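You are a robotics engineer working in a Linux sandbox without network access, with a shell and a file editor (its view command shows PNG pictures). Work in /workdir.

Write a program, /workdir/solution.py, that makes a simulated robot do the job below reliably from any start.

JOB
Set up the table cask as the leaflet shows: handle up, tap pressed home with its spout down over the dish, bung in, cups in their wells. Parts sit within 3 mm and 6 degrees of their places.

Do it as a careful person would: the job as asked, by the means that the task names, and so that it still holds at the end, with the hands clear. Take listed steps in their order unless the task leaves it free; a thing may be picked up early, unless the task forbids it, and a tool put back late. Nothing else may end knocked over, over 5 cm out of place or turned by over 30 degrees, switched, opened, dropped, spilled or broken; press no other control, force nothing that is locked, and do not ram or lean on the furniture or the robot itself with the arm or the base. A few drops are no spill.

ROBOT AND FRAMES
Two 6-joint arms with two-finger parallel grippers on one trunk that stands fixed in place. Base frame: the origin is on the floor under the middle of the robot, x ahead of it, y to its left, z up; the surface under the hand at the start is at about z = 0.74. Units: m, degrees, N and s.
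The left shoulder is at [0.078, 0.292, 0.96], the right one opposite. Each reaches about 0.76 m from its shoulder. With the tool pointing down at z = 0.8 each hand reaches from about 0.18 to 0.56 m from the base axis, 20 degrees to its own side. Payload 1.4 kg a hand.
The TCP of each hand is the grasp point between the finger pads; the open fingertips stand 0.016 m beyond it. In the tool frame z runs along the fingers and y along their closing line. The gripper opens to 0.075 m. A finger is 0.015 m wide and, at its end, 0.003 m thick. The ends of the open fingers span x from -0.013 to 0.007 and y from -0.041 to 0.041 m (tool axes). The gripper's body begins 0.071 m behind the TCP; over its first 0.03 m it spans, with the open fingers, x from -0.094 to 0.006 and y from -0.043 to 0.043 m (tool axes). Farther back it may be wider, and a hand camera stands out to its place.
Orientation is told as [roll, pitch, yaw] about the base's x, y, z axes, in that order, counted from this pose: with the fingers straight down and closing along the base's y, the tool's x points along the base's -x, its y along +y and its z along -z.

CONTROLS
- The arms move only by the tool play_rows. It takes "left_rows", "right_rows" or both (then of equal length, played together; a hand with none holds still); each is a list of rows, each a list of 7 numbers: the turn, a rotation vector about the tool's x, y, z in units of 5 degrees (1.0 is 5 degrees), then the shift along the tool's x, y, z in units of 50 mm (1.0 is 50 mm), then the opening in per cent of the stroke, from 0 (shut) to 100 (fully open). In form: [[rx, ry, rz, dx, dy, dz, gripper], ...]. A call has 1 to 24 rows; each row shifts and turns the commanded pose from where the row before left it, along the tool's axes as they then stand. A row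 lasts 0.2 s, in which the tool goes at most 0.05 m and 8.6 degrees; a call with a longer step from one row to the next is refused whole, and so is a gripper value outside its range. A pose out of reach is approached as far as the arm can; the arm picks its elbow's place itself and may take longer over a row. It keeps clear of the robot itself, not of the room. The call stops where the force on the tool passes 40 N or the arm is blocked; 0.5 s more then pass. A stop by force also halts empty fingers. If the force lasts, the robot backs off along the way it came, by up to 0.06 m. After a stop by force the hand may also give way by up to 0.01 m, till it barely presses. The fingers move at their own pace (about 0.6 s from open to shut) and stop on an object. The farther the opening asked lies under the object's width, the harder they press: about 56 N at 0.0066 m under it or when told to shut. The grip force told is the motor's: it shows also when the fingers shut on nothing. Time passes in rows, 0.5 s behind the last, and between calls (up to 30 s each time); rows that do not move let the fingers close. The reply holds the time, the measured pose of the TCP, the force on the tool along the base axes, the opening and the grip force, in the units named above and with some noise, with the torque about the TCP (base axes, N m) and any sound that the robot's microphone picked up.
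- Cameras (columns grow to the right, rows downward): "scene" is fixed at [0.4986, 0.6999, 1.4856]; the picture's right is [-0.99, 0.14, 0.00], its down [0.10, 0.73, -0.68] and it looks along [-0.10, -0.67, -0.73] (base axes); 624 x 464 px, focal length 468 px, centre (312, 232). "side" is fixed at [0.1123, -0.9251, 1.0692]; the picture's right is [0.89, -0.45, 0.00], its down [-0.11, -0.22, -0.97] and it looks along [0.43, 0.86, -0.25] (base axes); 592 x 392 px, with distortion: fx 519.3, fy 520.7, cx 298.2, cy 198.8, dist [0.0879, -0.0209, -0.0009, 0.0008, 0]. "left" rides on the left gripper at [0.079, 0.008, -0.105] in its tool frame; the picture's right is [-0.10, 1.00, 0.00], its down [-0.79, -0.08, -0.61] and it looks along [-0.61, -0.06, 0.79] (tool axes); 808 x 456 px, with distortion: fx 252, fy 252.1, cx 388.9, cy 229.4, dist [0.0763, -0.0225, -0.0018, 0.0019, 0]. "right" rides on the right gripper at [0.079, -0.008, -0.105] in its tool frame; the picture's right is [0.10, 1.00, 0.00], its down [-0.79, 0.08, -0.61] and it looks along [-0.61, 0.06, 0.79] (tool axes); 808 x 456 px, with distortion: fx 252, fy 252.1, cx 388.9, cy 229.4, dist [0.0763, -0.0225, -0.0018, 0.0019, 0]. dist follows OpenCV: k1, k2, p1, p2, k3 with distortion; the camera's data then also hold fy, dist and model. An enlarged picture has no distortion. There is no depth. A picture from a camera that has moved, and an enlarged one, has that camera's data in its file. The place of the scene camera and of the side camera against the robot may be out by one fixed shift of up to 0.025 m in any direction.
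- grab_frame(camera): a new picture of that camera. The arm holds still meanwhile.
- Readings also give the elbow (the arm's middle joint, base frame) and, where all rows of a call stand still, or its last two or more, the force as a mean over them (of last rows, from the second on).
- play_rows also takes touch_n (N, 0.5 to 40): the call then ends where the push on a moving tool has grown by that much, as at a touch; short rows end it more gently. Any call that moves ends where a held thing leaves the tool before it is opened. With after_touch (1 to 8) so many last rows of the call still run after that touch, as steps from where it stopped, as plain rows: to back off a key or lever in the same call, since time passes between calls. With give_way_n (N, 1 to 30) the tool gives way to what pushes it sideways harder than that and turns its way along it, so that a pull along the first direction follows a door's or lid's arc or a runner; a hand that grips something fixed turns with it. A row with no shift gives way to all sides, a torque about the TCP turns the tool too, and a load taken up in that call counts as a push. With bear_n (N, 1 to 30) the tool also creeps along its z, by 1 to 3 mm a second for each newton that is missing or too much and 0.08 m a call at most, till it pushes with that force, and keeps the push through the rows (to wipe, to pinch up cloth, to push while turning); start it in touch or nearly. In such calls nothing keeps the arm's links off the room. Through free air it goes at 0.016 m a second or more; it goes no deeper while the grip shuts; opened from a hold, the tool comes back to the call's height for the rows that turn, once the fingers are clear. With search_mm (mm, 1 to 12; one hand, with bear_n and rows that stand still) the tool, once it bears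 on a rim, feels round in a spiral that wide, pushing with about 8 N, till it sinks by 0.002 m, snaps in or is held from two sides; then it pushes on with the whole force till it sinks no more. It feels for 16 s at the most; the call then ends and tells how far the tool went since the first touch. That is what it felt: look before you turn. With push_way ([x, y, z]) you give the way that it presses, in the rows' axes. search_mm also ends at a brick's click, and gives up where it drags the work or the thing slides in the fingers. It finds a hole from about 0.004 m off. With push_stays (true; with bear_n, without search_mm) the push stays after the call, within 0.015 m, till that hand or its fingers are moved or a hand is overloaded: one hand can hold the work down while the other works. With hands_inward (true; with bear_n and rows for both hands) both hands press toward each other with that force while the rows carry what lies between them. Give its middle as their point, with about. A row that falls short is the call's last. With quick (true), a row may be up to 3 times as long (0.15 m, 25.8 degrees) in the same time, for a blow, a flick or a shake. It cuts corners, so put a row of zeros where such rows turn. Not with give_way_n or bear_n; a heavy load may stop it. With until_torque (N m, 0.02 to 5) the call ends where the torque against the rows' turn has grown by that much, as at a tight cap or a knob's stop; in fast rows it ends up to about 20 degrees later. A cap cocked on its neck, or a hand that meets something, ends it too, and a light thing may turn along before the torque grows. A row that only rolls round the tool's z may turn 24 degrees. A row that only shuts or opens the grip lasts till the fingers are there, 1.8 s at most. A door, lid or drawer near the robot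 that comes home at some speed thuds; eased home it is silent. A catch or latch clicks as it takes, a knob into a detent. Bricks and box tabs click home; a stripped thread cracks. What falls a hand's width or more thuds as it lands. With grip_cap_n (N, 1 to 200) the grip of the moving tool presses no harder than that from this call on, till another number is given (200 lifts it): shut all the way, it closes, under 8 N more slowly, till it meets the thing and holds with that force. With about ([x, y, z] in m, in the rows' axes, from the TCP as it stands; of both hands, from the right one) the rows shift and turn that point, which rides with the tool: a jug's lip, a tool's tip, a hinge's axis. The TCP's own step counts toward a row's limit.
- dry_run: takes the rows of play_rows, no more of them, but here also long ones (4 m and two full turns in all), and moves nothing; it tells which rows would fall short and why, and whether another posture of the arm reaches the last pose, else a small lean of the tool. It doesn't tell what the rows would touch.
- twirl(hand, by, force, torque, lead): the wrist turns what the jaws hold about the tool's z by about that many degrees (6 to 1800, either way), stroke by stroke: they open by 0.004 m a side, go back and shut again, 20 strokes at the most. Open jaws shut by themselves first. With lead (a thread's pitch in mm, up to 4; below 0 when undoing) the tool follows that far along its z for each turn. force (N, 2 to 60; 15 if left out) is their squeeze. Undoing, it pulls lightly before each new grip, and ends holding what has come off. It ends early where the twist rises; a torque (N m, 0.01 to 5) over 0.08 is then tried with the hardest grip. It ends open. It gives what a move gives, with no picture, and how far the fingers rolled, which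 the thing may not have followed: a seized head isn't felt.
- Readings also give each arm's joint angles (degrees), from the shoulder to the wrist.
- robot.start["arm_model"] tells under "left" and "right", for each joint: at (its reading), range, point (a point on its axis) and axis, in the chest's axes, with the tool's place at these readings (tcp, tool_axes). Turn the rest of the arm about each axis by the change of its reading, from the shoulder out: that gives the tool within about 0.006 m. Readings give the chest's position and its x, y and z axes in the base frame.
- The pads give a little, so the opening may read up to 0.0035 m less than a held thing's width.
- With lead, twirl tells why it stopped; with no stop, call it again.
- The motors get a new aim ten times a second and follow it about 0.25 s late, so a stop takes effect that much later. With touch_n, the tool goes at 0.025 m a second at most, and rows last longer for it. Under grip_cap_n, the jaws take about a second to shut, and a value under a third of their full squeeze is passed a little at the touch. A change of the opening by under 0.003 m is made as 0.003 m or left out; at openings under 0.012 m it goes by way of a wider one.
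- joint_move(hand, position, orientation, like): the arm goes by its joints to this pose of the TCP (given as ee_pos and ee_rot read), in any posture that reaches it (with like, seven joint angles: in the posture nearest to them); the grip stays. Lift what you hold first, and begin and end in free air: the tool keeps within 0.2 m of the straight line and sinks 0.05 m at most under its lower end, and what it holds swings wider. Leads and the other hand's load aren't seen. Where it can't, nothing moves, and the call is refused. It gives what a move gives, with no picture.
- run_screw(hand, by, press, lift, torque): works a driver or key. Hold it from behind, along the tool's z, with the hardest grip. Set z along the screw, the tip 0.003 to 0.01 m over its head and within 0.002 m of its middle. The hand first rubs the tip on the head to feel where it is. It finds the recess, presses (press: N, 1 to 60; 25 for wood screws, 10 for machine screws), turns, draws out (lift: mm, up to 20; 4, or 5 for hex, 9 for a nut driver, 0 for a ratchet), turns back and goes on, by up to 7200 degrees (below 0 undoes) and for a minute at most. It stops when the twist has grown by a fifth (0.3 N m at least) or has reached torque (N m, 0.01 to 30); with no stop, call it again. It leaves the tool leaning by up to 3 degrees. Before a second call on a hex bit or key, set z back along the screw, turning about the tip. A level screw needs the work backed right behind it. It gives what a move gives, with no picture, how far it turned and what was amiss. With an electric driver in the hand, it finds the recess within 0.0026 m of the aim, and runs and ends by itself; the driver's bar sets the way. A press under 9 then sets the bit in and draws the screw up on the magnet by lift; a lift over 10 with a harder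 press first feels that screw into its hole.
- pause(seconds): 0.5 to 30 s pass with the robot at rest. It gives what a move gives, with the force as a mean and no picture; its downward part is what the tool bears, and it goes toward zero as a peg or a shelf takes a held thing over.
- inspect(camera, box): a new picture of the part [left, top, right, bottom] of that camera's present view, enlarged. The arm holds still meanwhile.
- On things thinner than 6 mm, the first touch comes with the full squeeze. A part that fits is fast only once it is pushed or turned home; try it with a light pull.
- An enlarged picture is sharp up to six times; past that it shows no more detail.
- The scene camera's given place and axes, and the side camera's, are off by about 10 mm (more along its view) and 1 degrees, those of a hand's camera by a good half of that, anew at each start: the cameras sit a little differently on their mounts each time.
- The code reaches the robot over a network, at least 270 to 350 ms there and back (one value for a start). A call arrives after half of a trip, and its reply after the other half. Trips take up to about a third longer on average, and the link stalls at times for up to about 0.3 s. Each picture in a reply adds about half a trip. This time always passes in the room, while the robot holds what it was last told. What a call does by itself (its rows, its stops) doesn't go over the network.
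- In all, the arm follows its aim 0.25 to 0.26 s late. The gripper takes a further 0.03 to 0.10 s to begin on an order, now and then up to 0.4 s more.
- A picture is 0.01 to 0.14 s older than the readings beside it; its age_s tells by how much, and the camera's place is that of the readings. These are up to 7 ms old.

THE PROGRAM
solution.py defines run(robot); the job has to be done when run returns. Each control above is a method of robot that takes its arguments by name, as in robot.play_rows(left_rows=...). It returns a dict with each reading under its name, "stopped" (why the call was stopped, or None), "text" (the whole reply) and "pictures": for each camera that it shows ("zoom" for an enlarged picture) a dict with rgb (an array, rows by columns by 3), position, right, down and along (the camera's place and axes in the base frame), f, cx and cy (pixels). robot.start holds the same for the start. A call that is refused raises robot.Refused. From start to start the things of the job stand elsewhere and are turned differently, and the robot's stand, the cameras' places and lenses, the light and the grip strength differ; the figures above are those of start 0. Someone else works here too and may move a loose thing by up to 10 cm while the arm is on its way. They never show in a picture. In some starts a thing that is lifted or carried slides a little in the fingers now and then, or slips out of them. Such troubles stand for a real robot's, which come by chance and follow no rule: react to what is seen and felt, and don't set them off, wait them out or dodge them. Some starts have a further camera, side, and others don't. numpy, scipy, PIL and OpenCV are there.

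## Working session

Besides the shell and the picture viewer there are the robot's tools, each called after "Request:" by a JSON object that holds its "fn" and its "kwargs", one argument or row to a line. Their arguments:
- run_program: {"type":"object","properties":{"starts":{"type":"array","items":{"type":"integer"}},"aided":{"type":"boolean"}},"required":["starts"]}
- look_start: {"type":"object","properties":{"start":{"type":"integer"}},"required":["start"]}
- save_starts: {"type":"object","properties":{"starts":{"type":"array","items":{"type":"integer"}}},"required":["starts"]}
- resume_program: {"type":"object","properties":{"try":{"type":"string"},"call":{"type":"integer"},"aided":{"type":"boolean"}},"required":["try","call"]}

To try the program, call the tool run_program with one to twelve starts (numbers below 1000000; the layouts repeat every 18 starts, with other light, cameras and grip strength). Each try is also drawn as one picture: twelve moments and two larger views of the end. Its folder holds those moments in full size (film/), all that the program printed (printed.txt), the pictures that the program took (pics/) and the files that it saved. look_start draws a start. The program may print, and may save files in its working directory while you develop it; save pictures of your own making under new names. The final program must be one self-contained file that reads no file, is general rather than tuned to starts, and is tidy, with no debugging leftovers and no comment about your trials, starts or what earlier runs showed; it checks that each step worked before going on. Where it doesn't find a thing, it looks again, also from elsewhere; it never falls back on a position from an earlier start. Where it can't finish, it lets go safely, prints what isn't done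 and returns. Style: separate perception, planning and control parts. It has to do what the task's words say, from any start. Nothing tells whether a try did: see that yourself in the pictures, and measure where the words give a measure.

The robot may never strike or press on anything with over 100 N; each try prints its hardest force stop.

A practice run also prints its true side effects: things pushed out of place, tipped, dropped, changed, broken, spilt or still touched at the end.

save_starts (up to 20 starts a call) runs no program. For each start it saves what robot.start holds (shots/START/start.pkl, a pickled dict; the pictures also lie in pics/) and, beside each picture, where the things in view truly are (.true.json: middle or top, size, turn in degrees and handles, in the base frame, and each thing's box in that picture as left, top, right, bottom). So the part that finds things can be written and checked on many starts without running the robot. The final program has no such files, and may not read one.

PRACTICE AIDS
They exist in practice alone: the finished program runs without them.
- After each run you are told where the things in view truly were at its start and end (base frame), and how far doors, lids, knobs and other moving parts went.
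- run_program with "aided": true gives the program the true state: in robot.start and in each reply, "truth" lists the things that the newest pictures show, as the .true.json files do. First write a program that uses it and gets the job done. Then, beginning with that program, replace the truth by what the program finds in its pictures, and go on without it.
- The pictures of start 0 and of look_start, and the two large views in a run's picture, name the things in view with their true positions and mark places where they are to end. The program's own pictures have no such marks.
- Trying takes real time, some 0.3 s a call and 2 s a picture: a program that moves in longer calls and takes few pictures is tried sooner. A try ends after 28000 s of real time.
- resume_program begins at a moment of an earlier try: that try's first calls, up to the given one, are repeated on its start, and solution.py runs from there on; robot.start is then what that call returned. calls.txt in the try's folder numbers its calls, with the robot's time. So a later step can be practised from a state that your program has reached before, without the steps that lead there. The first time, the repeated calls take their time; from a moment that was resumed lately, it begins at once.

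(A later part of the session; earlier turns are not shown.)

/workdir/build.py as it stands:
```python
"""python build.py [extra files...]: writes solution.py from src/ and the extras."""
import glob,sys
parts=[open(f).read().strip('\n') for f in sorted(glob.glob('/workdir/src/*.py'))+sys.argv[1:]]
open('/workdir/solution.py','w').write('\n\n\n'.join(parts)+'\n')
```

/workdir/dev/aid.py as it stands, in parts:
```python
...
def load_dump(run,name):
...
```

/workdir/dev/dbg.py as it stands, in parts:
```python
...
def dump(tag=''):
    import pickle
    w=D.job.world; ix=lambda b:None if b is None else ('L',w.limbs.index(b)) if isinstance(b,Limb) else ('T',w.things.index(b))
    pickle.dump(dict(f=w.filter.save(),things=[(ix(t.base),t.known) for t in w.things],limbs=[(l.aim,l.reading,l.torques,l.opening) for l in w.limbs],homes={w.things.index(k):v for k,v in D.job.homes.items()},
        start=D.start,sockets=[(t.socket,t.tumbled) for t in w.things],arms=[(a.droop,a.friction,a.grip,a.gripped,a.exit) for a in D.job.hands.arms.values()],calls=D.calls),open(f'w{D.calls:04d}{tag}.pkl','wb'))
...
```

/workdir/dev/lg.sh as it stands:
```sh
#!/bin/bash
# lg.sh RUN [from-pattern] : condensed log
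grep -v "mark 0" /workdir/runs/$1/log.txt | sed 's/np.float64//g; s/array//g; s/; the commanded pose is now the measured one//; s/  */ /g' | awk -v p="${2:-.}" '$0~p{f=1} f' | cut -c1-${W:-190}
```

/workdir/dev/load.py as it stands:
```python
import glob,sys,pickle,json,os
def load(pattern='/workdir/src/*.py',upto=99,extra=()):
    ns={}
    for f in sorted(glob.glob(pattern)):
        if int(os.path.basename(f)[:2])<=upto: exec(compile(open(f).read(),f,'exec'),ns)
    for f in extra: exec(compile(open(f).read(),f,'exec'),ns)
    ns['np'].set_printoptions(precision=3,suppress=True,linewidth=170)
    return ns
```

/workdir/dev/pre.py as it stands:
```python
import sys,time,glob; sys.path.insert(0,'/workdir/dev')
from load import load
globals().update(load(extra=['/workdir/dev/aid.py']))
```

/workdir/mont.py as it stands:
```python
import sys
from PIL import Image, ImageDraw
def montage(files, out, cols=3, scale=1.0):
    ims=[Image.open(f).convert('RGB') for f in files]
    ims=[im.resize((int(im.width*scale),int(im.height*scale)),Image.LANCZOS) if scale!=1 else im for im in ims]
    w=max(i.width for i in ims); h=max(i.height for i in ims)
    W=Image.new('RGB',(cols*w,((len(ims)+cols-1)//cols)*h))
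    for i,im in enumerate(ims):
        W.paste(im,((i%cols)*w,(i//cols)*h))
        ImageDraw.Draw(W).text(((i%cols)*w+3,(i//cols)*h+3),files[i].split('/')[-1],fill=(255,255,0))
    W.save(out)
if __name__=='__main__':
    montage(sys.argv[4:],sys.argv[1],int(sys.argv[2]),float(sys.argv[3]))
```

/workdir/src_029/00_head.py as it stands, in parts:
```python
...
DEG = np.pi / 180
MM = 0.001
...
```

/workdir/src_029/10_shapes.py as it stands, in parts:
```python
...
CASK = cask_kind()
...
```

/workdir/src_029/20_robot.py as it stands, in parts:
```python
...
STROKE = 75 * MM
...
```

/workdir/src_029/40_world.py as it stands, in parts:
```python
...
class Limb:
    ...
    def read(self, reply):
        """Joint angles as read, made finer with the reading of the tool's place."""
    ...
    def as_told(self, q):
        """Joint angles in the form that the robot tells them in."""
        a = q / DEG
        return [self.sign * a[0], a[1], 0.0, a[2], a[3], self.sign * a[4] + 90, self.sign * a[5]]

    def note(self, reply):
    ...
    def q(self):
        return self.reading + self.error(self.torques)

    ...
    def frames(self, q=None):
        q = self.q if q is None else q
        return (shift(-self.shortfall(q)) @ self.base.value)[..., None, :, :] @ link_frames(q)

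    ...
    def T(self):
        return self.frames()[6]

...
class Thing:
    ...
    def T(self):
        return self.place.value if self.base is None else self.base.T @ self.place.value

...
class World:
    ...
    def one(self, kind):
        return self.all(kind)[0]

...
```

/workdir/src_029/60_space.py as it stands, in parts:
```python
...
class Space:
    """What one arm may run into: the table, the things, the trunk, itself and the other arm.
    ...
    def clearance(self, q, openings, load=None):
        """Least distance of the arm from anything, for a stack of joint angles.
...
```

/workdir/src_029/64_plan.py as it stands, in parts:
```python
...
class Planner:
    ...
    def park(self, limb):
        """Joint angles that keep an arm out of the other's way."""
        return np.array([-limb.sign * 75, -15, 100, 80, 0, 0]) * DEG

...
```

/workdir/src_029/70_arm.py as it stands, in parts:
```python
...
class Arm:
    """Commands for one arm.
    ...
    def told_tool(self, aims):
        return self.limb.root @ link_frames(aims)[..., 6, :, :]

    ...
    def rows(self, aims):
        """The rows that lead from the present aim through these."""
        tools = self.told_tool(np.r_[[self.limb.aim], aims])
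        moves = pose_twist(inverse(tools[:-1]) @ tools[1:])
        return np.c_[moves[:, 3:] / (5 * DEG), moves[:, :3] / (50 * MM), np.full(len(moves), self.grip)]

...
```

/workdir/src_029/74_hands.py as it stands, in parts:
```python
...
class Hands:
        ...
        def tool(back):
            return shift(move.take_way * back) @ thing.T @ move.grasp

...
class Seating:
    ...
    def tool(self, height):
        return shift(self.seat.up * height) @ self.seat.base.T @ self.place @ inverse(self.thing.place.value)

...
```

View /tmp/m.png

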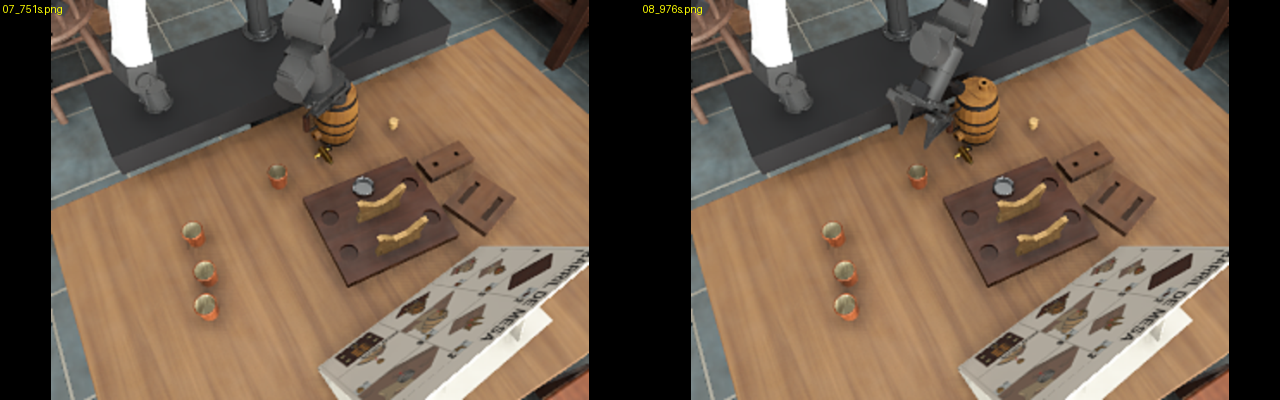

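```bash
cd /workdir && for s in 24 25 26 27 28 29 32 33 34 38; do echo "== $s"; dev/lg.sh 029_start$s | grep "TROUBLE\|STOPPED\|TRUTH\|FETCH\|missed\|lag \|thud\|off " | grep -v "survey" | cut -c1-150 | uniq -f2 | head -24; done
```

```text
== 24
 78 163 lag left [ 0.3 0.3 0. -0.6 -1.5 3.3] path [[-27, 53, 77, 51, -1, 57], [-31, 58, 68, 57, 0, 36]] t: 162.8
 83 168 lag left [ 0.4 0.4 -0.1 -1.1 -1.2 3.3] path [[-31, 58, 68, 56, -1, 40], [-32, 57, 68, 57, 0, 35]] t: 168.1
 253 555 TROUBLE the cask has slid in the fingers @ ['bring', 'put_down', 'check_grip']
 351 782 STOPPED play_rows row 12 (left hand): the held thing left the tool
 352 783 TROUBLE stopped in row 12 (left hand): the held thing left the tool @ ['travel', 'follow', 'play']
 833 2145 TROUBLE the tap has slid in the fingers @ ['run', 'enter', 'check_grip']
 862 2223 lag right [-2. 0.8 1.8 1. -0.2 -3.3] path [[55, 55, 123, -89, 44, 24], [-19, 6, 105, 20, 24, 10], [-50, -7, 96, 63, 9, 2], [-75, -15, 100, 8
1089 2724 TROUBLE the cup has slid in the fingers @ ['run', 'approach', 'check_grip']
== 25
 104 224 lag left [ 0.1 0.1 -0.9 -1.6 1.2 -3.5] path [[-38, 35, 110, 36, 0, 50], [-37, 33, 115, 34, 0, 57]] t: 224.0
 109 231 lag left [ 0.3 0.1 -0.9 -2.5 0.3 -3.8] path [[-37, 33, 114, 33, 1, 53], [-35, 28, 122, 31, 1, 69]] t: 231.3
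 397 900 missed? opening 0.0 [ 1.2 -3.6 -1.3 0.6 0.2 0.1]
 397 900 TROUBLE the tap is not where it was @ ['bring', 'pick', 'grasp']
 460 1043 TROUBLE the tap has slid in the fingers @ ['bring', 'put_down', 'check_grip']
 506 1145 TROUBLE the tap has slid in the fingers @ ['run', 'approach', 'check_grip']
 632 1416 off tap [ 245.1 -58.9 200.7 -97.4 -116.3 29.9]
== 26
 265 611 TROUBLE the cask has slid in the fingers @ ['run', 'approach', 'check_grip']
 329 774 TRUTH brass tap [0.67 0.021 0.792] off [10. -1. 8.]
 398 947 TRUTH brass tap [0.098 0.515 1.026] off [-0. 1. -1.]
 488 1151 TRUTH wooden bung [0.298 0.077 0.751] off [-84. -40. -3.]
 493 1151 missed? opening 38.5 [ -4.1 -0.8 -48.3 0.8 0.3 -0. ]
 493 1151 TROUBLE the bung is not where it was @ ['pick', 'grasp', 'see']
 509 1151 TRUTH wooden bung [0.298 0.077 0.751] off [-149. -547. 0.]
 520 1211 TRUTH wooden bung [0.298 0.077 0.751] off [ 3. -2. -3.]
 672 1578 TROUBLE the cup has slid in the fingers @ ['run', 'approach', 'check_grip']
== 27
 281 644 lag right [-0.7 4.7 3.7 -8. -2.4 0.1] path [[24, 42, 87, 59, -6, 43], [57, 7, 127, 29, 51, 68], [64, 9, 130, 28, 61, 75], [64, 5, 126, 36, 61
 286 649 lag right [ 14. -25.3 35.7 49.3 12.2 61.2] path [[63, 9, 129, 28, 59, 75], [59, 11, 108, 9, 58, 34], [52, 23, 97, -7, 50, 19], [50, 33, 95, -
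 391 922 TROUBLE the tap has slid in the fingers @ ['run', 'enter', 'check_grip']
 414 975 missed? opening 22.5 [ 0.6 -0.6 0.9 -0.2 0. 0. ]
 414 975 TROUBLE the tap is not where it was @ ['bring', 'pick', 'grasp']
 710 1610 TRUTH tasting cup [ 0.65 -0.109 0.763] off [ 1. -64. -0.]
 715 1610 missed? opening 59.5 [ 3.8 3.7 -52. -0.2 0.5 -0.1]
 715 1610 TROUBLE the cup is not where it was @ ['pick', 'grasp', 'see']
 719 1625 TRUTH tasting cup [ 0.65 -0.109 0.763] off [104. -72. -13.]
 730 1625 TRUTH tasting cup [ 0.65 -0.109 0.763] off [ 3. -3. -6.]
== 28
 84 190 lag left [ 0.5 -0.1 -0.6 -3.3 -0. -1.4] path [[-42, 40, 99, 39, 0, 49], [-44, 31, 116, 34, 1, 62]] t: 189.9
 514 1212 TROUBLE the bung has slid in the fingers @ ['run', 'enter', 'check_grip']
== 29
 89 179 lag left [-0.1 -0.2 0.5 1.5 -0.5 -3.9] path [[-3, 43, 96, 31, -1, -3], [-3, 46, 92, 33, 0, 3]] t: 178.9
 94 186 lag left [ 0.4 -0.2 0.4 1.9 0. -4.2] path [[-3, 45, 92, 35, 0, -1], [-4, 50, 84, 38, 2, 12]] t: 186.4
 351 794 TRUTH wooden bung [0.371 0.486 0.751] off [ 19. -22. -3.]
 453 1008 missed? opening 38.5 [-14.4 0.7 -47.3 -0.3 -0.8 -0.8]
 453 1008 TROUBLE the bung is not where it was @ ['pick', 'grasp', 'see']
 464 1008 TRUTH wooden bung [0.371 0.486 0.751] off [1. 3. 2.]
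 540 1218 TROUBLE the cup has slid in the fingers @ ['run', 'approach', 'check_grip']
== 32
 104 205 lag left [ 0.7 0.1 -0.6 -3.9 -0.8 2. ] path [[-33, 44, 94, 41, -1, 54], [-37, 41, 99, 41, 0, 40]] t: 205.2
 109 211 lag left [ 0.2 0.1 -0.5 -3.9 -0.2 1. ] path [[-37, 41, 99, 37, -1, 42], [-38, 39, 103, 39, 0, 39]] t: 211.2
 198 395 TROUBLE the saddle has slid in the fingers @ ['run', 'approach', 'check_grip']
 264 556 TRUTH table cask [ 0.548 -0.187 0.816] off [-52. -43. 0.]
 269 556 missed? opening 40.1 [ -2.1 3.7 -51.9 0. -0. -0.2]
 269 556 TROUBLE the cask is not where it was @ ['pick', 'grasp', 'see']
 275 556 TRUTH table cask [ 0.548 -0.187 0.816] off [-2. -0. 1.]
 359 743 off cask [-0.5 -2.2 5.4 -1.6 0.1 -0.2]
== 33
 162 338 TRUTH drip dish [0.558 0.301 0.751] off [ 61. -22. -0.]
 167 338 missed? opening 64.3 [ -0.2 -1.4 -48.7 0.1 -0. 0. ]
 167 338 TROUBLE the dish is not where it was @ ['pick', 'grasp', 'see']
 173 338 TRUTH drip dish [0.558 0.301 0.751] off [-4. 4. -3.]
== 34
 558 1286 TROUBLE the cup does not go in @ ['fill', 'bring', 'run']
 646 1512 missed? opening 8.4 [-6.6 0.3 0.6 0. -1.5 -0.1]
 646 1512 TROUBLE the cup is not where it was @ ['bring', 'pick', 'grasp']
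 658 1518 TRUTH tasting cup [0.475 0.516 0.763] off [161. 613. -0.]
 659 1518 TRUTH tasting cup [ 0.316 -0.094 0.763] off [ 2. 3. -0.]
 659 1518 TRUTH tasting cup [0.475 0.516 0.763] off [161. 613. -0.]
 660 1518 TRUTH tasting cup [ 0.316 -0.094 0.763] off [ 2. 3. -0.]
 661 1518 TRUTH tasting cup [0.475 0.516 0.763] off [151. 288. 4.]
 663 1518 TRUTH tasting cup [0.475 0.516 0.763] off [-0. 3. 0.]
== 38
 91 217 TROUBLE the saddle has moved @ ['bring', 'pick', 'grasp']
 229 510 STOPPED play_rows row 10 (right hand): the arm was blocked
 230 511 TROUBLE stopped in row 10 (right hand): the arm was blocked @ ['put_down', 'follow', 'play']
 231 513 STOPPED play_rows row 2 (right hand): the arm was blocked
 232 514 TROUBLE stopped in row 2 (right hand): the arm was blocked @ ['recover', 'relax', 'play']
 233 516 STOPPED play_rows row 2 (right hand): the arm was blocked
 234 517 TROUBLE stopped in row 2 (right hand): the arm was blocked @ ['recover', 'relax', 'play']
 235 518 STOPPED play_rows row 2 (right hand): the arm was blocked
 237 533 STOPPED play_rows row 18 (right hand): the arm was blocked
 238 534 TROUBLE stopped in row 18 (right hand): the arm was blocked @ ['travel', 'follow', 'play']
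 240 539 STOPPED play_rows row 9 (right hand): the arm was blocked
 241 540 TROUBLE stopped in row 9 (right hand): the arm was blocked @ ['glide', 'follow', 'play']
 279 643 TRUTH table cask [0.266 0.203 0.85 ] off [ 8. -11. -4.]
 294 691 TRUTH table cask [ 0.505 -0.004 0.891] off [ 1. -1. -1.]
 468 1105 STOPPED play_rows row 10 (left hand): the arm was blocked
 506 1160 FETCH cask [ 0.509 -0.002 0.882]
```

```bash
cd /workdir && W=260 dev/lg.sh 029_start27 "FILL cask" | head -16; echo; W=220 dev/lg.sh 029_start38 "FILL cask" | head -34; echo;  W=170 dev/lg.sh 029_start38 "^ 4[0-9][0-9] .*FILL tap|^ 3[0-9][0-9] .*FILL tap" | head -50
```

```text
 232 505 FILL cask [0.601 0.062 0.864]
 232 505 plan ('right', 'T', (24.7), 24, ([ 8., -20., 157.]), ([-0.7, 0. , -0.7])) 44s
 252 570 picked 23.6 [-0.7 -0.1 0.8 -0. -0.2 -0.2]
 252 570 plan ('right', 'T', (10.4), 26, ([ 7., -20., 157.]), ([-0.7, -0. , -0.7])) 1s
 265 597 put down cask table [-0.1 -0.8 0.5 -0.1 -0.1 0.1]
 265 597 plan ('right', '', (4.3), 16, ([ 0., 79., 86.]), ([-0. , -0.2, -1. ])) 4s
 281 644 lag right [-0.7 4.7 3.7 -8. -2.4 0.1] path [[24, 42, 87, 59, -6, 43], [57, 7, 127, 29, 51, 68], [64, 9, 130, 28, 61, 75], [64, 5, 126, 36, 61, 75]] t: 643.8
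 284 644 track cask main 0.96 ['scene', 'side', 'right'] [ 4. 3.4 -2.9 2.5 -0.4 1.2]
 284 644 picked 15.4 [-1.5 0.4 0. -0.3 2.7 1.4]
 284 644 plan ('right', '', (2.0), 17, ([-0., 81., 86.]), ([-0. , -0.2, -1. ])) 1s
 286 649 lag right [ 14. -25.3 35.7 49.3 12.2 61.2] path [[63, 9, 129, 28, 59, 75], [59, 11, 108, 9, 58, 34], [52, 23, 97, -7, 50, 19], [50, 33, 95, -19, 48, 16]] t: 648.8
 302 689 line_up J2 5 rocks 0.51 seen 0.94
 309 701 pushed [ 0.4 0.2 -1.2 0.1 -0. -0.1] 
 319 708 => 1.1 mm 0.2 deg [ 0.4 0.1 -1.1 0.2 -0. -0. ]
 319 708 FILL tap [0.451 0.061 0.844]
 319 708 plan ('right', '', (27.7), 48, ([10., 1., 31.]), ([-0.9, -0.2, -0.3])) 9s

 204 439 FILL cask [ 0.579 -0.002 0.864]
 204 439 plan ('right', 'T', (23.0), 24, ([ 8., -12., 151.]), ([-0.7, -0.7, -0.2])) 24s
 223 491 picked 23.6 [ 0.5 -0.1 -0.6 -0.3 -0.2 -0.4]
 223 491 plan ('right', 'T', (10.3), 26, ([ 8., -12., 150.]), ([-0.7, -0.7, -0.2])) 2s
 228 504 track cask main 0.93 ['scene', 'side', 'right'] [ 3. 1.6 -8.1 0.9 -0.6 0.3]
 229 510 STOPPED play_rows row 10 (right hand): the arm was blocked
 230 511 TROUBLE stopped in row 10 (right hand): the arm was blocked @ ['put_down', 'follow', 'play']
 231 513 STOPPED play_rows row 2 (right hand): the arm was blocked
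 232 514 TROUBLE stopped in row 2 (right hand): the arm was blocked @ ['recover', 'relax', 'play']
 233 516 STOPPED play_rows row 2 (right hand): the arm was blocked
 234 517 TROUBLE stopped in row 2 (right hand): the arm was blocked @ ['recover', 'relax', 'play']
 235 518 STOPPED play_rows row 2 (right hand): the arm was blocked
 236 519 FILL cask [ 0.579 -0.001 0.864]
 236 519 plan ('right', 'T', (10.0), 26, ([ 8., -12., 151.]), ([-0.7, -0.7, -0.1])) 27s
 237 533 STOPPED play_rows row 18 (right hand): the arm was blocked
 238 534 TROUBLE stopped in row 18 (right hand): the arm was blocked @ ['travel', 'follow', 'play']
 240 539 STOPPED play_rows row 9 (right hand): the arm was blocked
 241 540 TROUBLE stopped in row 9 (right hand): the arm was blocked @ ['glide', 'follow', 'play']
 245 542 track cask main 0.96 ['scene', 'side', 'right'] [-6.5 -5.4 -1.1 -2.1 2.5 1. ]
 245 542 FILL cask [ 0.579 -0.001 0.864]
 245 542 plan ('right', 'T', (10.4), 26, ([ 8., -12., 151.]), ([-0.7, -0.7, -0.2])) 23s
 257 570 put down cask table [-1.5 -0. 0. -0.1 -0.1 -0.1]
 257 570 plan ('left', '', (4.5), 16, ([ 0., 80., 87.]), ([-0. , -0.3, -1. ])) 2s
 279 643 TRUTH table cask [0.266 0.203 0.85 ] off [ 8. -11. -4.]
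 281 643 track cask main 0.95 ['scene', 'side', 'left'] [ 5.3 11.9 -12.8 9.4 -0.3 4.4]
 281 643 picked 15.6 [-2.1 0.3 -1.7 -1.5 9.1 4.5]
 281 643 plan ('left', '', (1.9), 18, ([-0., 83., 88.]), ([-0. , -0.5, -0.9])) 1s
 294 691 TRUTH table cask [ 0.505 -0.004 0.891] off [ 1. -1. -1.]
 296 691 line_up J2 6 rocks 0.21 seen 0.27
 302 702 pushed [ 0.2 0.1 0. -0. 0. 0.7] 
 312 709 => 0.1 mm 0.6 deg [ 0.1 -0.1 -0. -0.1 0.1 0.6]
 312 709 FILL tap [ 0.427 -0.004 0.844]
 312 709 plan ('left', 'AAA', (49.1), 4, ([13., 29., 28.]), ([-0.5, -0.9, -0. ])) 24s
 329 772 picked 3.8 [-7. 0.3 2.9 0.3 -0.8 -0.5]

 312 709 FILL tap [ 0.427 -0.004 0.844]
 312 709 plan ('left', 'AAA', (49.1), 4, ([13., 29., 28.]), ([-0.5, -0.9, -0. ])) 24s
 329 772 picked 3.8 [-7. 0.3 2.9 0.3 -0.8 -0.5]
 329 772 plan ('left', 'AAA', (47.1), 6, ([18., 23., 28.]), ([-0.4, -0.9, 0. ])) 43s
 334 799 put down tap air [-2.1 4.8 -5. 1. 0.3 -0.1]
 334 799 plan ('right', 'AA', (39.0), 18, ([ 0., 1., 43.]), ([ 0., -0., -1.])) 2s
 354 842 picked 16.3 [-0.9 -0.2 1.8 0.2 -1.7 0.1]
 354 842 plan ('left', 'A', (26.4), 4, ([10., 30., 28.]), ([-0.2, -1. , 0. ])) 2s
 376 896 picked 4.2 [ 1.4 0.1 -0.5 0.1 -0.6 0.2]
 376 896 plan ('right', '', (16.2), 18, ([ 0., 0., 43.]), ([-0. , -0.2, -1. ])) 2s
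 396 940 track tap main 0.84 ['scene', 'side', 'right'] [-1.5 0.7 4.5 -0.5 0.3 -0.5]
 396 940 picked 16.7 [ 0.2 -0.2 -0.6 0.2 0.2 -0.3]
 396 940 plan ('right', '', (11.3), 19, ([ 0., 0., 44.]), ([-0. , -0.2, -1. ])) 1s
 429 1027 line_up J1 3 rocks 0.43 seen 0.25
 431 1032 helper left most 21 [ 0. -0.7 -0.7] pusher 73
 435 1038 pushed [ 0.1 0.1 3.1 0.2 -0.5 -1. ] cask [ 0.3 -0.9 0.6 -0.4 0. 0.1] sad [0.1, -0.2]
 439 1045 pushed [ 0.2 0.1 1.3 -0.2 -0.3 -0.3] cask [ 0.2 -0.8 0.3 -0.3 0.1 0. ] sad [0.1, -0.2]
 443 1053 pushed [ 0.1 0. 1.2 -0.1 -0.2 0.3] cask [ 0.2 -0.8 -0.5 -0.2 0.1 0.1] sad [0.2, -0.2]
 447 1062 pushed [ 0.1 -0.2 1.4 -0.4 -0.3 0.2] cask [ 0. -0.5 -1. 0. 0.1 0.1] sad [0.3, -0.2]
 451 1069 pushed [ 0.1 -0.2 1.3 -0.2 -0.4 0. ] cask [-0.1 -0.2 -1.4 0.2 0.2 0.2] sad [0.3, -0.2]
 455 1077 pushed [ 0.1 -0.1 1.3 -0. -0.4 0.1] cask [-0.2 0.1 -1.6 0.3 0.2 0.2] sad [0.4, -0.2]
 459 1084 pushed [ 0.2 0.1 1.3 -0.1 -0.4 0. ] cask [-0.5 0.1 -1.9 0.4 0.3 0.2] sad [0.4, -0.2]
 463 1092 pushed [ 0.1 0. 1.3 -0.2 -0.5 0. ] cask [-0.7 0.5 -2.8 0.5 0.4 0.2] sad [0.5, -0.2]
 467 1100 pushed [ 0.2 0.2 1.2 -0.3 -0.8 0. ] cask [-0.9 0.9 -5. 0.9 0.5 0.2] sad [2.7, -0.2]
 468 1105 STOPPED play_rows row 10 (left hand): the arm was blocked
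 473 1107 pushed [ 0.2 -0.2 1.4 -0.9 -0.9 0. ] cask [-1.3 1.5 -8. 1.3 0.7 0.3] sad [4.8, -0.2]
 477 1115 pushed [ 0.2 -0.3 1.4 -1.9 -0.2 -1.2] cask [ -1.6 1.8 -11.7 1.8 1. 0.7] sad [7.2, -0.2]
 478 1123 SOUND heard: snap
 481 1123 pushed [ 0. 0.1 -0.1 0.1 -0.1 0.5] cask [ -1.2 2.3 -13.8 2. 0.9 0.9] sad [-0.1, -0.2]
 481 1123 tap True at 40 N drift 13
 490 1137 track cask main 0.94 ['scene', 'side', 'left', 'right'] [ 0.5 -0.3 6.9 -0. -0.8 -0.9]
 499 1137 => 0.1 mm 0.8 deg [-0.1 -0. -0.1 0.3 0. 0.7]
 499 1137 FILL saddle [ 0.551 -0.002 0.764]
 506 1160 track saddle main 0.94 ['scene', 'left', 'right'] [-0.4 0.6 1.1 -9.6 0. -0.2]
 506 1160 FETCH cask [ 0.509 -0.002 0.882]
 525 1211 picked 15.6 [ 0.8 0.1 -0.3 -0.6 -0.1 -0.3]
 538 1248 track cask main 0.95 ['scene', 'side', 'left'] [-0.2 5.6 5.7 4.2 -0.5 -0.4]
 538 1248 put down cask table [-0.2 5.9 6.5 4.3 -0.4 -0.2]
 538 1248 fetched [0.534 0.389 0.81 ]
 538 1248 => 0.2 mm 0.2 deg [-0. -0.1 -0.2 0.1 0. -0.1]
 538 1248 FILL cask [ 0.579 -0.002 0.864]
 538 1248 plan ('left', '', (3.7), 16, ([ 0., 82., 87.]), ([-0. , -0.6, -0.8])) 1s
 552 1270 picked 15.6 [-0.5 0.2 0.2 0.5 -0.2 -0.5]
 552 1270 plan ('left', '', (1.9), 18, ([-0., 82., 87.]), ([ 0. , -0.6, -0.8])) 0s
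 563 1304 line_up J2 4 rocks 0.70 seen 0.88
 568 1315 pushed [-0.8 0.4 0.1 -0.1 -0.1 0. ] 
 578 1321 => 0.7 mm 0.2 deg [-0. -0.5 0.7 -0.1 0. -0.2]
 578 1321 FILL bung [ 0.546 -0.002 0.915]
 578 1321 plan ('left', '', (4.0), 22, ([ 2., -7., 28.]), ([-0.2, 0.8, -0.6])) 1s
 595 1368 picked 20.5 [-2.9 0. 0.2 -0.4 -0.6 0.9]
```

```bash
cd /workdir && ls runs/029_start38 | grep w02; ls runs/029_start27 | grep "w0[23]"; cat > dev/t1.py <<'E'
exec(open('/workdir/dev/pre.py').read())
np.set_printoptions(precision=2,suppress=True,linewidth=170)
for n in ('w0230t','w0232t','w0234t','w0236','w0238t','w0241t','w0245'):
    w,d=load_dump('029_start38',n)
    l=w.limbs[1]; print(n,l.q/DEG, 'aim',l.aim/DEG,'read',l.reading/DEG, l.T[:3,3],l.T[:3,2],w.one(CASK).T[:3,3],d['arms'][1][0]/DEG, Space(w,l).clearance(l.q[None],l.opening)/MM)
print(l.zero.value/DEG)
E
OMP_NUM_THREADS=1 python dev/t1.py; ls runs/029_start38/film runs/029_start27/film | tr '\n' ' '; python mont.py /tmp/m.png 3 0.7 runs/029_start38/pics/22[678]_zoom.png runs/029_start27/pics/28[234]_zoom.png
```

```text
w0204.pkl
w0230t.pkl
w0232t.pkl
w0234t.pkl
w0236.pkl
w0238t.pkl
w0241t.pkl
w0245.pkl
w0232.pkl
w0319.pkl
w0391t.pkl
w0230t [ 69.75  57.94  70.05 -23.26 -22.3   -2.14] aim [ 69.58  54.49  68.22 -29.18 -22.03  -1.41] read [ 69.61  56.15  69.57 -25.47 -21.93  -0.99] [0.25 0.36 0.89] [-0.04  0.97 -0.24] [0.26 0.35 0.74] [-0.01  0.27  0.38 -0.11 -0.06  0.02] [35.]
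w0232t [ 69.8   57.97  70.01 -23.3  -22.26  -2.15] aim [ 69.72  54.51  68.28 -28.88 -22.11  -1.31] read [ 69.72  56.19  69.52 -25.49 -21.91  -1.  ] [0.25 0.36 0.89] [-0.04  0.97 -0.24] [0.26 0.35 0.74] [-0.01  0.27  0.38 -0.11 -0.06  0.02] [35.]
w0234t [ 69.79  58.01  69.96 -23.33 -22.23  -2.15] aim [ 69.75  54.51  68.25 -28.89 -22.11  -1.31] read [ 69.73  56.23  69.48 -25.51 -21.89  -1.  ] [0.25 0.36 0.89] [-0.04  0.97 -0.24] [0.26 0.35 0.74] [-0.01  0.27  0.38 -0.11 -0.06  0.02] [35.]
w0236 [ 69.73  57.97  70.   -23.32 -22.25  -2.14] aim [ 69.75  54.49  68.24 -28.79 -22.11  -1.31] read [ 69.71  56.19  69.51 -25.49 -21.91  -1.  ] [0.25 0.36 0.89] [-0.04  0.97 -0.24] [0.26 0.35 0.74] [-0.01  0.27  0.38 -0.11 -0.06  0.02] [35.]
w0238t [ 70.47  34.79 112.87 -42.25  -1.65   1.09] aim [ 70.69  31.73 111.16 -49.43  -0.98   1.82] read [ 70.57  33.21 112.41 -44.5   -1.19   2.2 ] [0.26 0.24 0.9 ] [ 0.3   0.92 -0.27] [0.26 0.22 0.75] [-0.01  0.27  0.38 -0.11 -0.06  0.02] [15.46]
w0241t [ 70.47  29.95 111.5  -30.57  -1.91   1.09] aim [ 70.38  26.96 109.75 -37.33  -1.37   1.85] read [ 70.39  28.39 111.03 -32.79  -1.5    2.2 ] [0.25 0.23 0.91] [ 0.29  0.89 -0.36] [0.25 0.19 0.76] [-0.01  0.27  0.38 -0.11 -0.06  0.02] [10.49]
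w0245 [ 70.49  29.95 111.51 -30.54  -2.     0.97] aim [ 70.38  26.96 109.75 -37.33  -1.37   1.85] read [ 70.4   28.39 111.02 -32.79  -1.5    2.2 ] [0.25 0.23 0.91] [ 0.29  0.89 -0.36] [0.25 0.2  0.76] [-0.01  0.27  0.38 -0.11 -0.06  0.02] [10.68]
[ 0.04  0.92  0.42  1.57 -0.37 -1.2 ]
runs/029_start27/film: 00_0s.png 01_47s.png 02_97s.png 03_185s.png 04_310s.png 05_489s.png 06_771s.png 07_1010s.png 08_1255s.png 09_1472s.png 10_1824s.png 11_2165s.png  runs/029_start38/film: 00_0s.png 01_36s.png 02_94s.png 03_181s.png 04_273s.png 05_431s.png 06_602s.png 07_932s.png 08_1092s.png 09_1299s.png 10_1599s.png 11_1836s.png Traceback (most recent call last):
  File "/workdir/mont.py", line 13, in <module>
    montage(sys.argv[4:],sys.argv[1],int(sys.argv[2]),float(sys.argv[3]))
    ~~~~~~~^^^^^^^^^^^^^^^^^^^^^^^^^^^^^^^^^^^^^^^^^^^^^^^^^^^^^^^^^^^^^^
  File "/workdir/mont.py", line 4, in montage
    ims=[Image.open(f).convert('RGB') for f in files]
         ~~~~~~~~~~^^^
    fp = builtins.open(filename, "rb")
FileNotFoundError: [Errno 2] No such file or directory: 'runs/029_start38/pics/22[678]_zoom.png'
```

View /tmp/m.png

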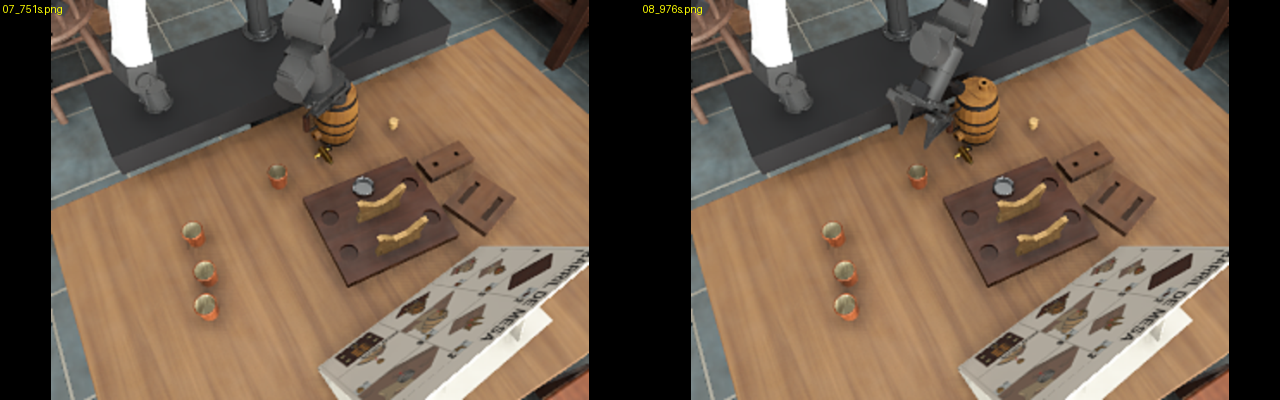

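```bash
cd /workdir && sed -n 228,243p runs/029_start38/calls.txt | tr '\n' ';'; echo; sed -n 279,292p runs/029_start27/calls.txt | tr '\n' ';'; cat > dev/x_self.py <<'E'
np.set_printoptions(precision=2,suppress=True,linewidth=170)
import pickle
def run(robot):
    w=World(robot.start); P=Planner(w); arms={l:Arm(robot,w,l) for l in w.limbs}; L,R=w.limbs
    f=open('log.txt','w')
    def log(*a): print(*a,file=f,flush=True)
    def jm(l,q):
        a=arms[l]; tool=a.told_tool(q); ang=Rotation.from_matrix(tool[:3,:3]*[-1,1,-1]).as_euler('xyz',degrees=True)
        try: r=robot.joint_move(hand=l.name,position=tool[:3,3].tolist(),orientation=ang.tolist(),like=l.as_told(q))
        except robot.Refused as e: log('refused',q/DEG,e); return False
        l.aim=q.copy(); a.note(r); return True
    for l in w.limbs: jm(l,P.park(l))
    def dry(l,qs):
        return robot.dry_run(**{l.name+'_rows':arms[l].rows(np.array(qs)).tolist()})
    up=np.array([45,10,110,10,0,0])*DEG
    out=[]
    jm(R,up)
    for name,q in (('38a',[69.6,54.5,68.2,-29.2,-22,-1.4]),('38b',[70.7,31.7,111.2,-49.4,-1,1.8]),('27a',[64,4,125,33,61,75]),('27b',[63,7,128,25,59,75])):
        q=np.array(q)*DEG
        r=dry(R,np.linspace(R.aim,q,9)[1:]); log(name,{k:v for k,v in r.items() if k not in('pictures','truth')})
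    rng=np.random.default_rng(1)
    sp=Space(w,R)
    n=0
    while n<260:
        q=rng.uniform([20,-30,30,-85,-80,-115],[100,90,170,85,80,115],(400,6))*DEG
        c=sp.clearance(q,STROKE); fr=R.frames(q)
        for k in np.flatnonzero((c>0)&(fr[:,6,0,3]<0.33)&(fr[:,6,0,3]>0.1)&(fr[:,6,2,3]<1.15)&(fr[:,6,2,3]>0.8)&(fr[:,6,2,2]<0.3))[:10]:
            try: r=dry(R,np.linspace(R.aim,q[k],13)[1:]); out.append((q[k],c[k],r['text']))
            except robot.Refused as e: out.append((q[k],c[k],'REF '+str(e)))
            n+=1
    pickle.dump(out,open('dry.pkl','wb'))
E
python build.py dev/x_self.py
```

```text
228 505.8 s inspect;229 509.9 s play_rows;230 510.9 s joint_move;231 512.7 s play_rows;232 513.8 s joint_move;233 515.5 s play_rows;234 516.6 s joint_move;235 518.4 s play_rows;236 519.4 s joint_move;237 533.1 s play_rows;238 534.2 s joint_move;239 535.5 s play_rows;240 538.6 s play_rows;241 539.7 s joint_move;242 541.5 s pause;243 541.9 s inspect;
279 636.4 s play_rows;280 641.3 s play_rows;281 643.8 s play_rows;282 644.1 s inspect;283 644.6 s inspect;284 645.1 s inspect;285 647.8 s play_rows;286 648.8 s play_rows;287 651.1 s pause;288 652.2 s joint_move;289 657.3 s play_rows;290 658.9 s play_rows;291 659.3 s inspect;292 659.7 s inspect;
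```

Request:
{"fn": "run_program", "kwargs": {
  "starts": [38],
  "aided": true
}}

```text
start 38: the program ran to its end; ended at 97 s after 267 calls; force stops 0; side effects: none; picture: runs/030_start38/film.png
truly, at the start (base frame, m): cask plinth middle [0.475, -0.004, 0.752], turned -89.0 degrees; cask saddle middle [0.613, 0.218, 0.789], turned -91.0 degrees; cask saddle middle [0.672, 0.216, 0.789], turned -91.0 degrees; table cask middle [0.576, -0.275, 0.816], turned 95.0 degrees; wooden bung middle [0.53, 0.199, 0.754], turned -88.0 degrees; drip dish middle [0.591, 0.381, 0.751], turned -110.0 degrees; tasting cup middle [0.31, -0.344, 0.763], turned 157.0 degrees; tasting cup middle [0.569, -0.394, 0.763], turned -133.0 degrees; tasting cup middle [0.396, -0.329, 0.763], turned -109.0 degrees; tasting cup middle [0.414, -0.24, 0.763], turned -106.0 degrees; brass tap middle [0.483, 0.415, 0.749], turned 22.0 degrees; tap block middle [0.45, 0.23, 0.75], turned -90.0 degrees
truly, at the end (base frame, m): cask plinth middle [0.475, -0.004, 0.752], turned -89.0 degrees; cask saddle middle [0.613, 0.218, 0.789], turned -91.0 degrees; cask saddle middle [0.672, 0.216, 0.789], turned -91.0 degrees; table cask middle [0.576, -0.275, 0.816], turned 95.0 degrees; wooden bung middle [0.53, 0.199, 0.754], turned -88.0 degrees; drip dish middle [0.591, 0.381, 0.751], turned -110.0 degrees; tasting cup middle [0.31, -0.344, 0.763], turned 157.0 degrees; tasting cup middle [0.569, -0.394, 0.763], turned -133.0 degrees; tasting cup middle [0.396, -0.329, 0.763], turned -109.0 degrees; tasting cup middle [0.414, -0.24, 0.763], turned -106.0 degrees; brass tap middle [0.483, 0.415, 0.749], turned 22.0 degrees; tap block middle [0.45, 0.23,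 0.75], turned -90.0 degrees; saddle rack middle [0.643, 0.217, 0.748], turned -91.0 degrees; leaflet middle [0.799, -0.075, 0.873], turned -90.0 degrees
```

```bash
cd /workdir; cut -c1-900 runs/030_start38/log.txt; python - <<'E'
import pickle,re,collections,numpy as np
o=pickle.load(open('/workdir/runs/030_start38/dry.pkl','rb'))
c=collections.Counter(re.sub(r'[\d.]+','#',t)[:260] for q,cl,t in o)
for k,v in c.most_common(12): print(v,k)
E
```

```text
38a {'stopped': None, 'text': 'every row is in reach', 'every row is in reach': ''}
38b {'stopped': None, 'text': 'every row is in reach', 'every row is in reach': ''}
27a {'stopped': None, 'text': 'every row is in reach', 'every row is in reach': ''}
27b {'stopped': None, 'text': 'every row is in reach', 'every row is in reach': ''}
256 every row is in reach
2 right hand would fall short: row # (row #: the arm would meet the robot's body; short by # m and # degrees; no clear posture reaches the last pose from here; it does with the tool turned by [-#, #, -#] degrees about the base axes)
1 right hand would fall short: row #, #, #, # (row #: the arm would meet the robot's body; short by # m and # degrees; no clear posture reaches the last pose from here; it does with the tool turned by [#, -#, #] degrees about the base axes)
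1 right hand would fall short: row # (row #: the arm would meet the other arm; short by # m and # degrees; no clear posture reaches the last pose from here; it does with the tool turned by [-#, #, #] degrees about the base axes)
```

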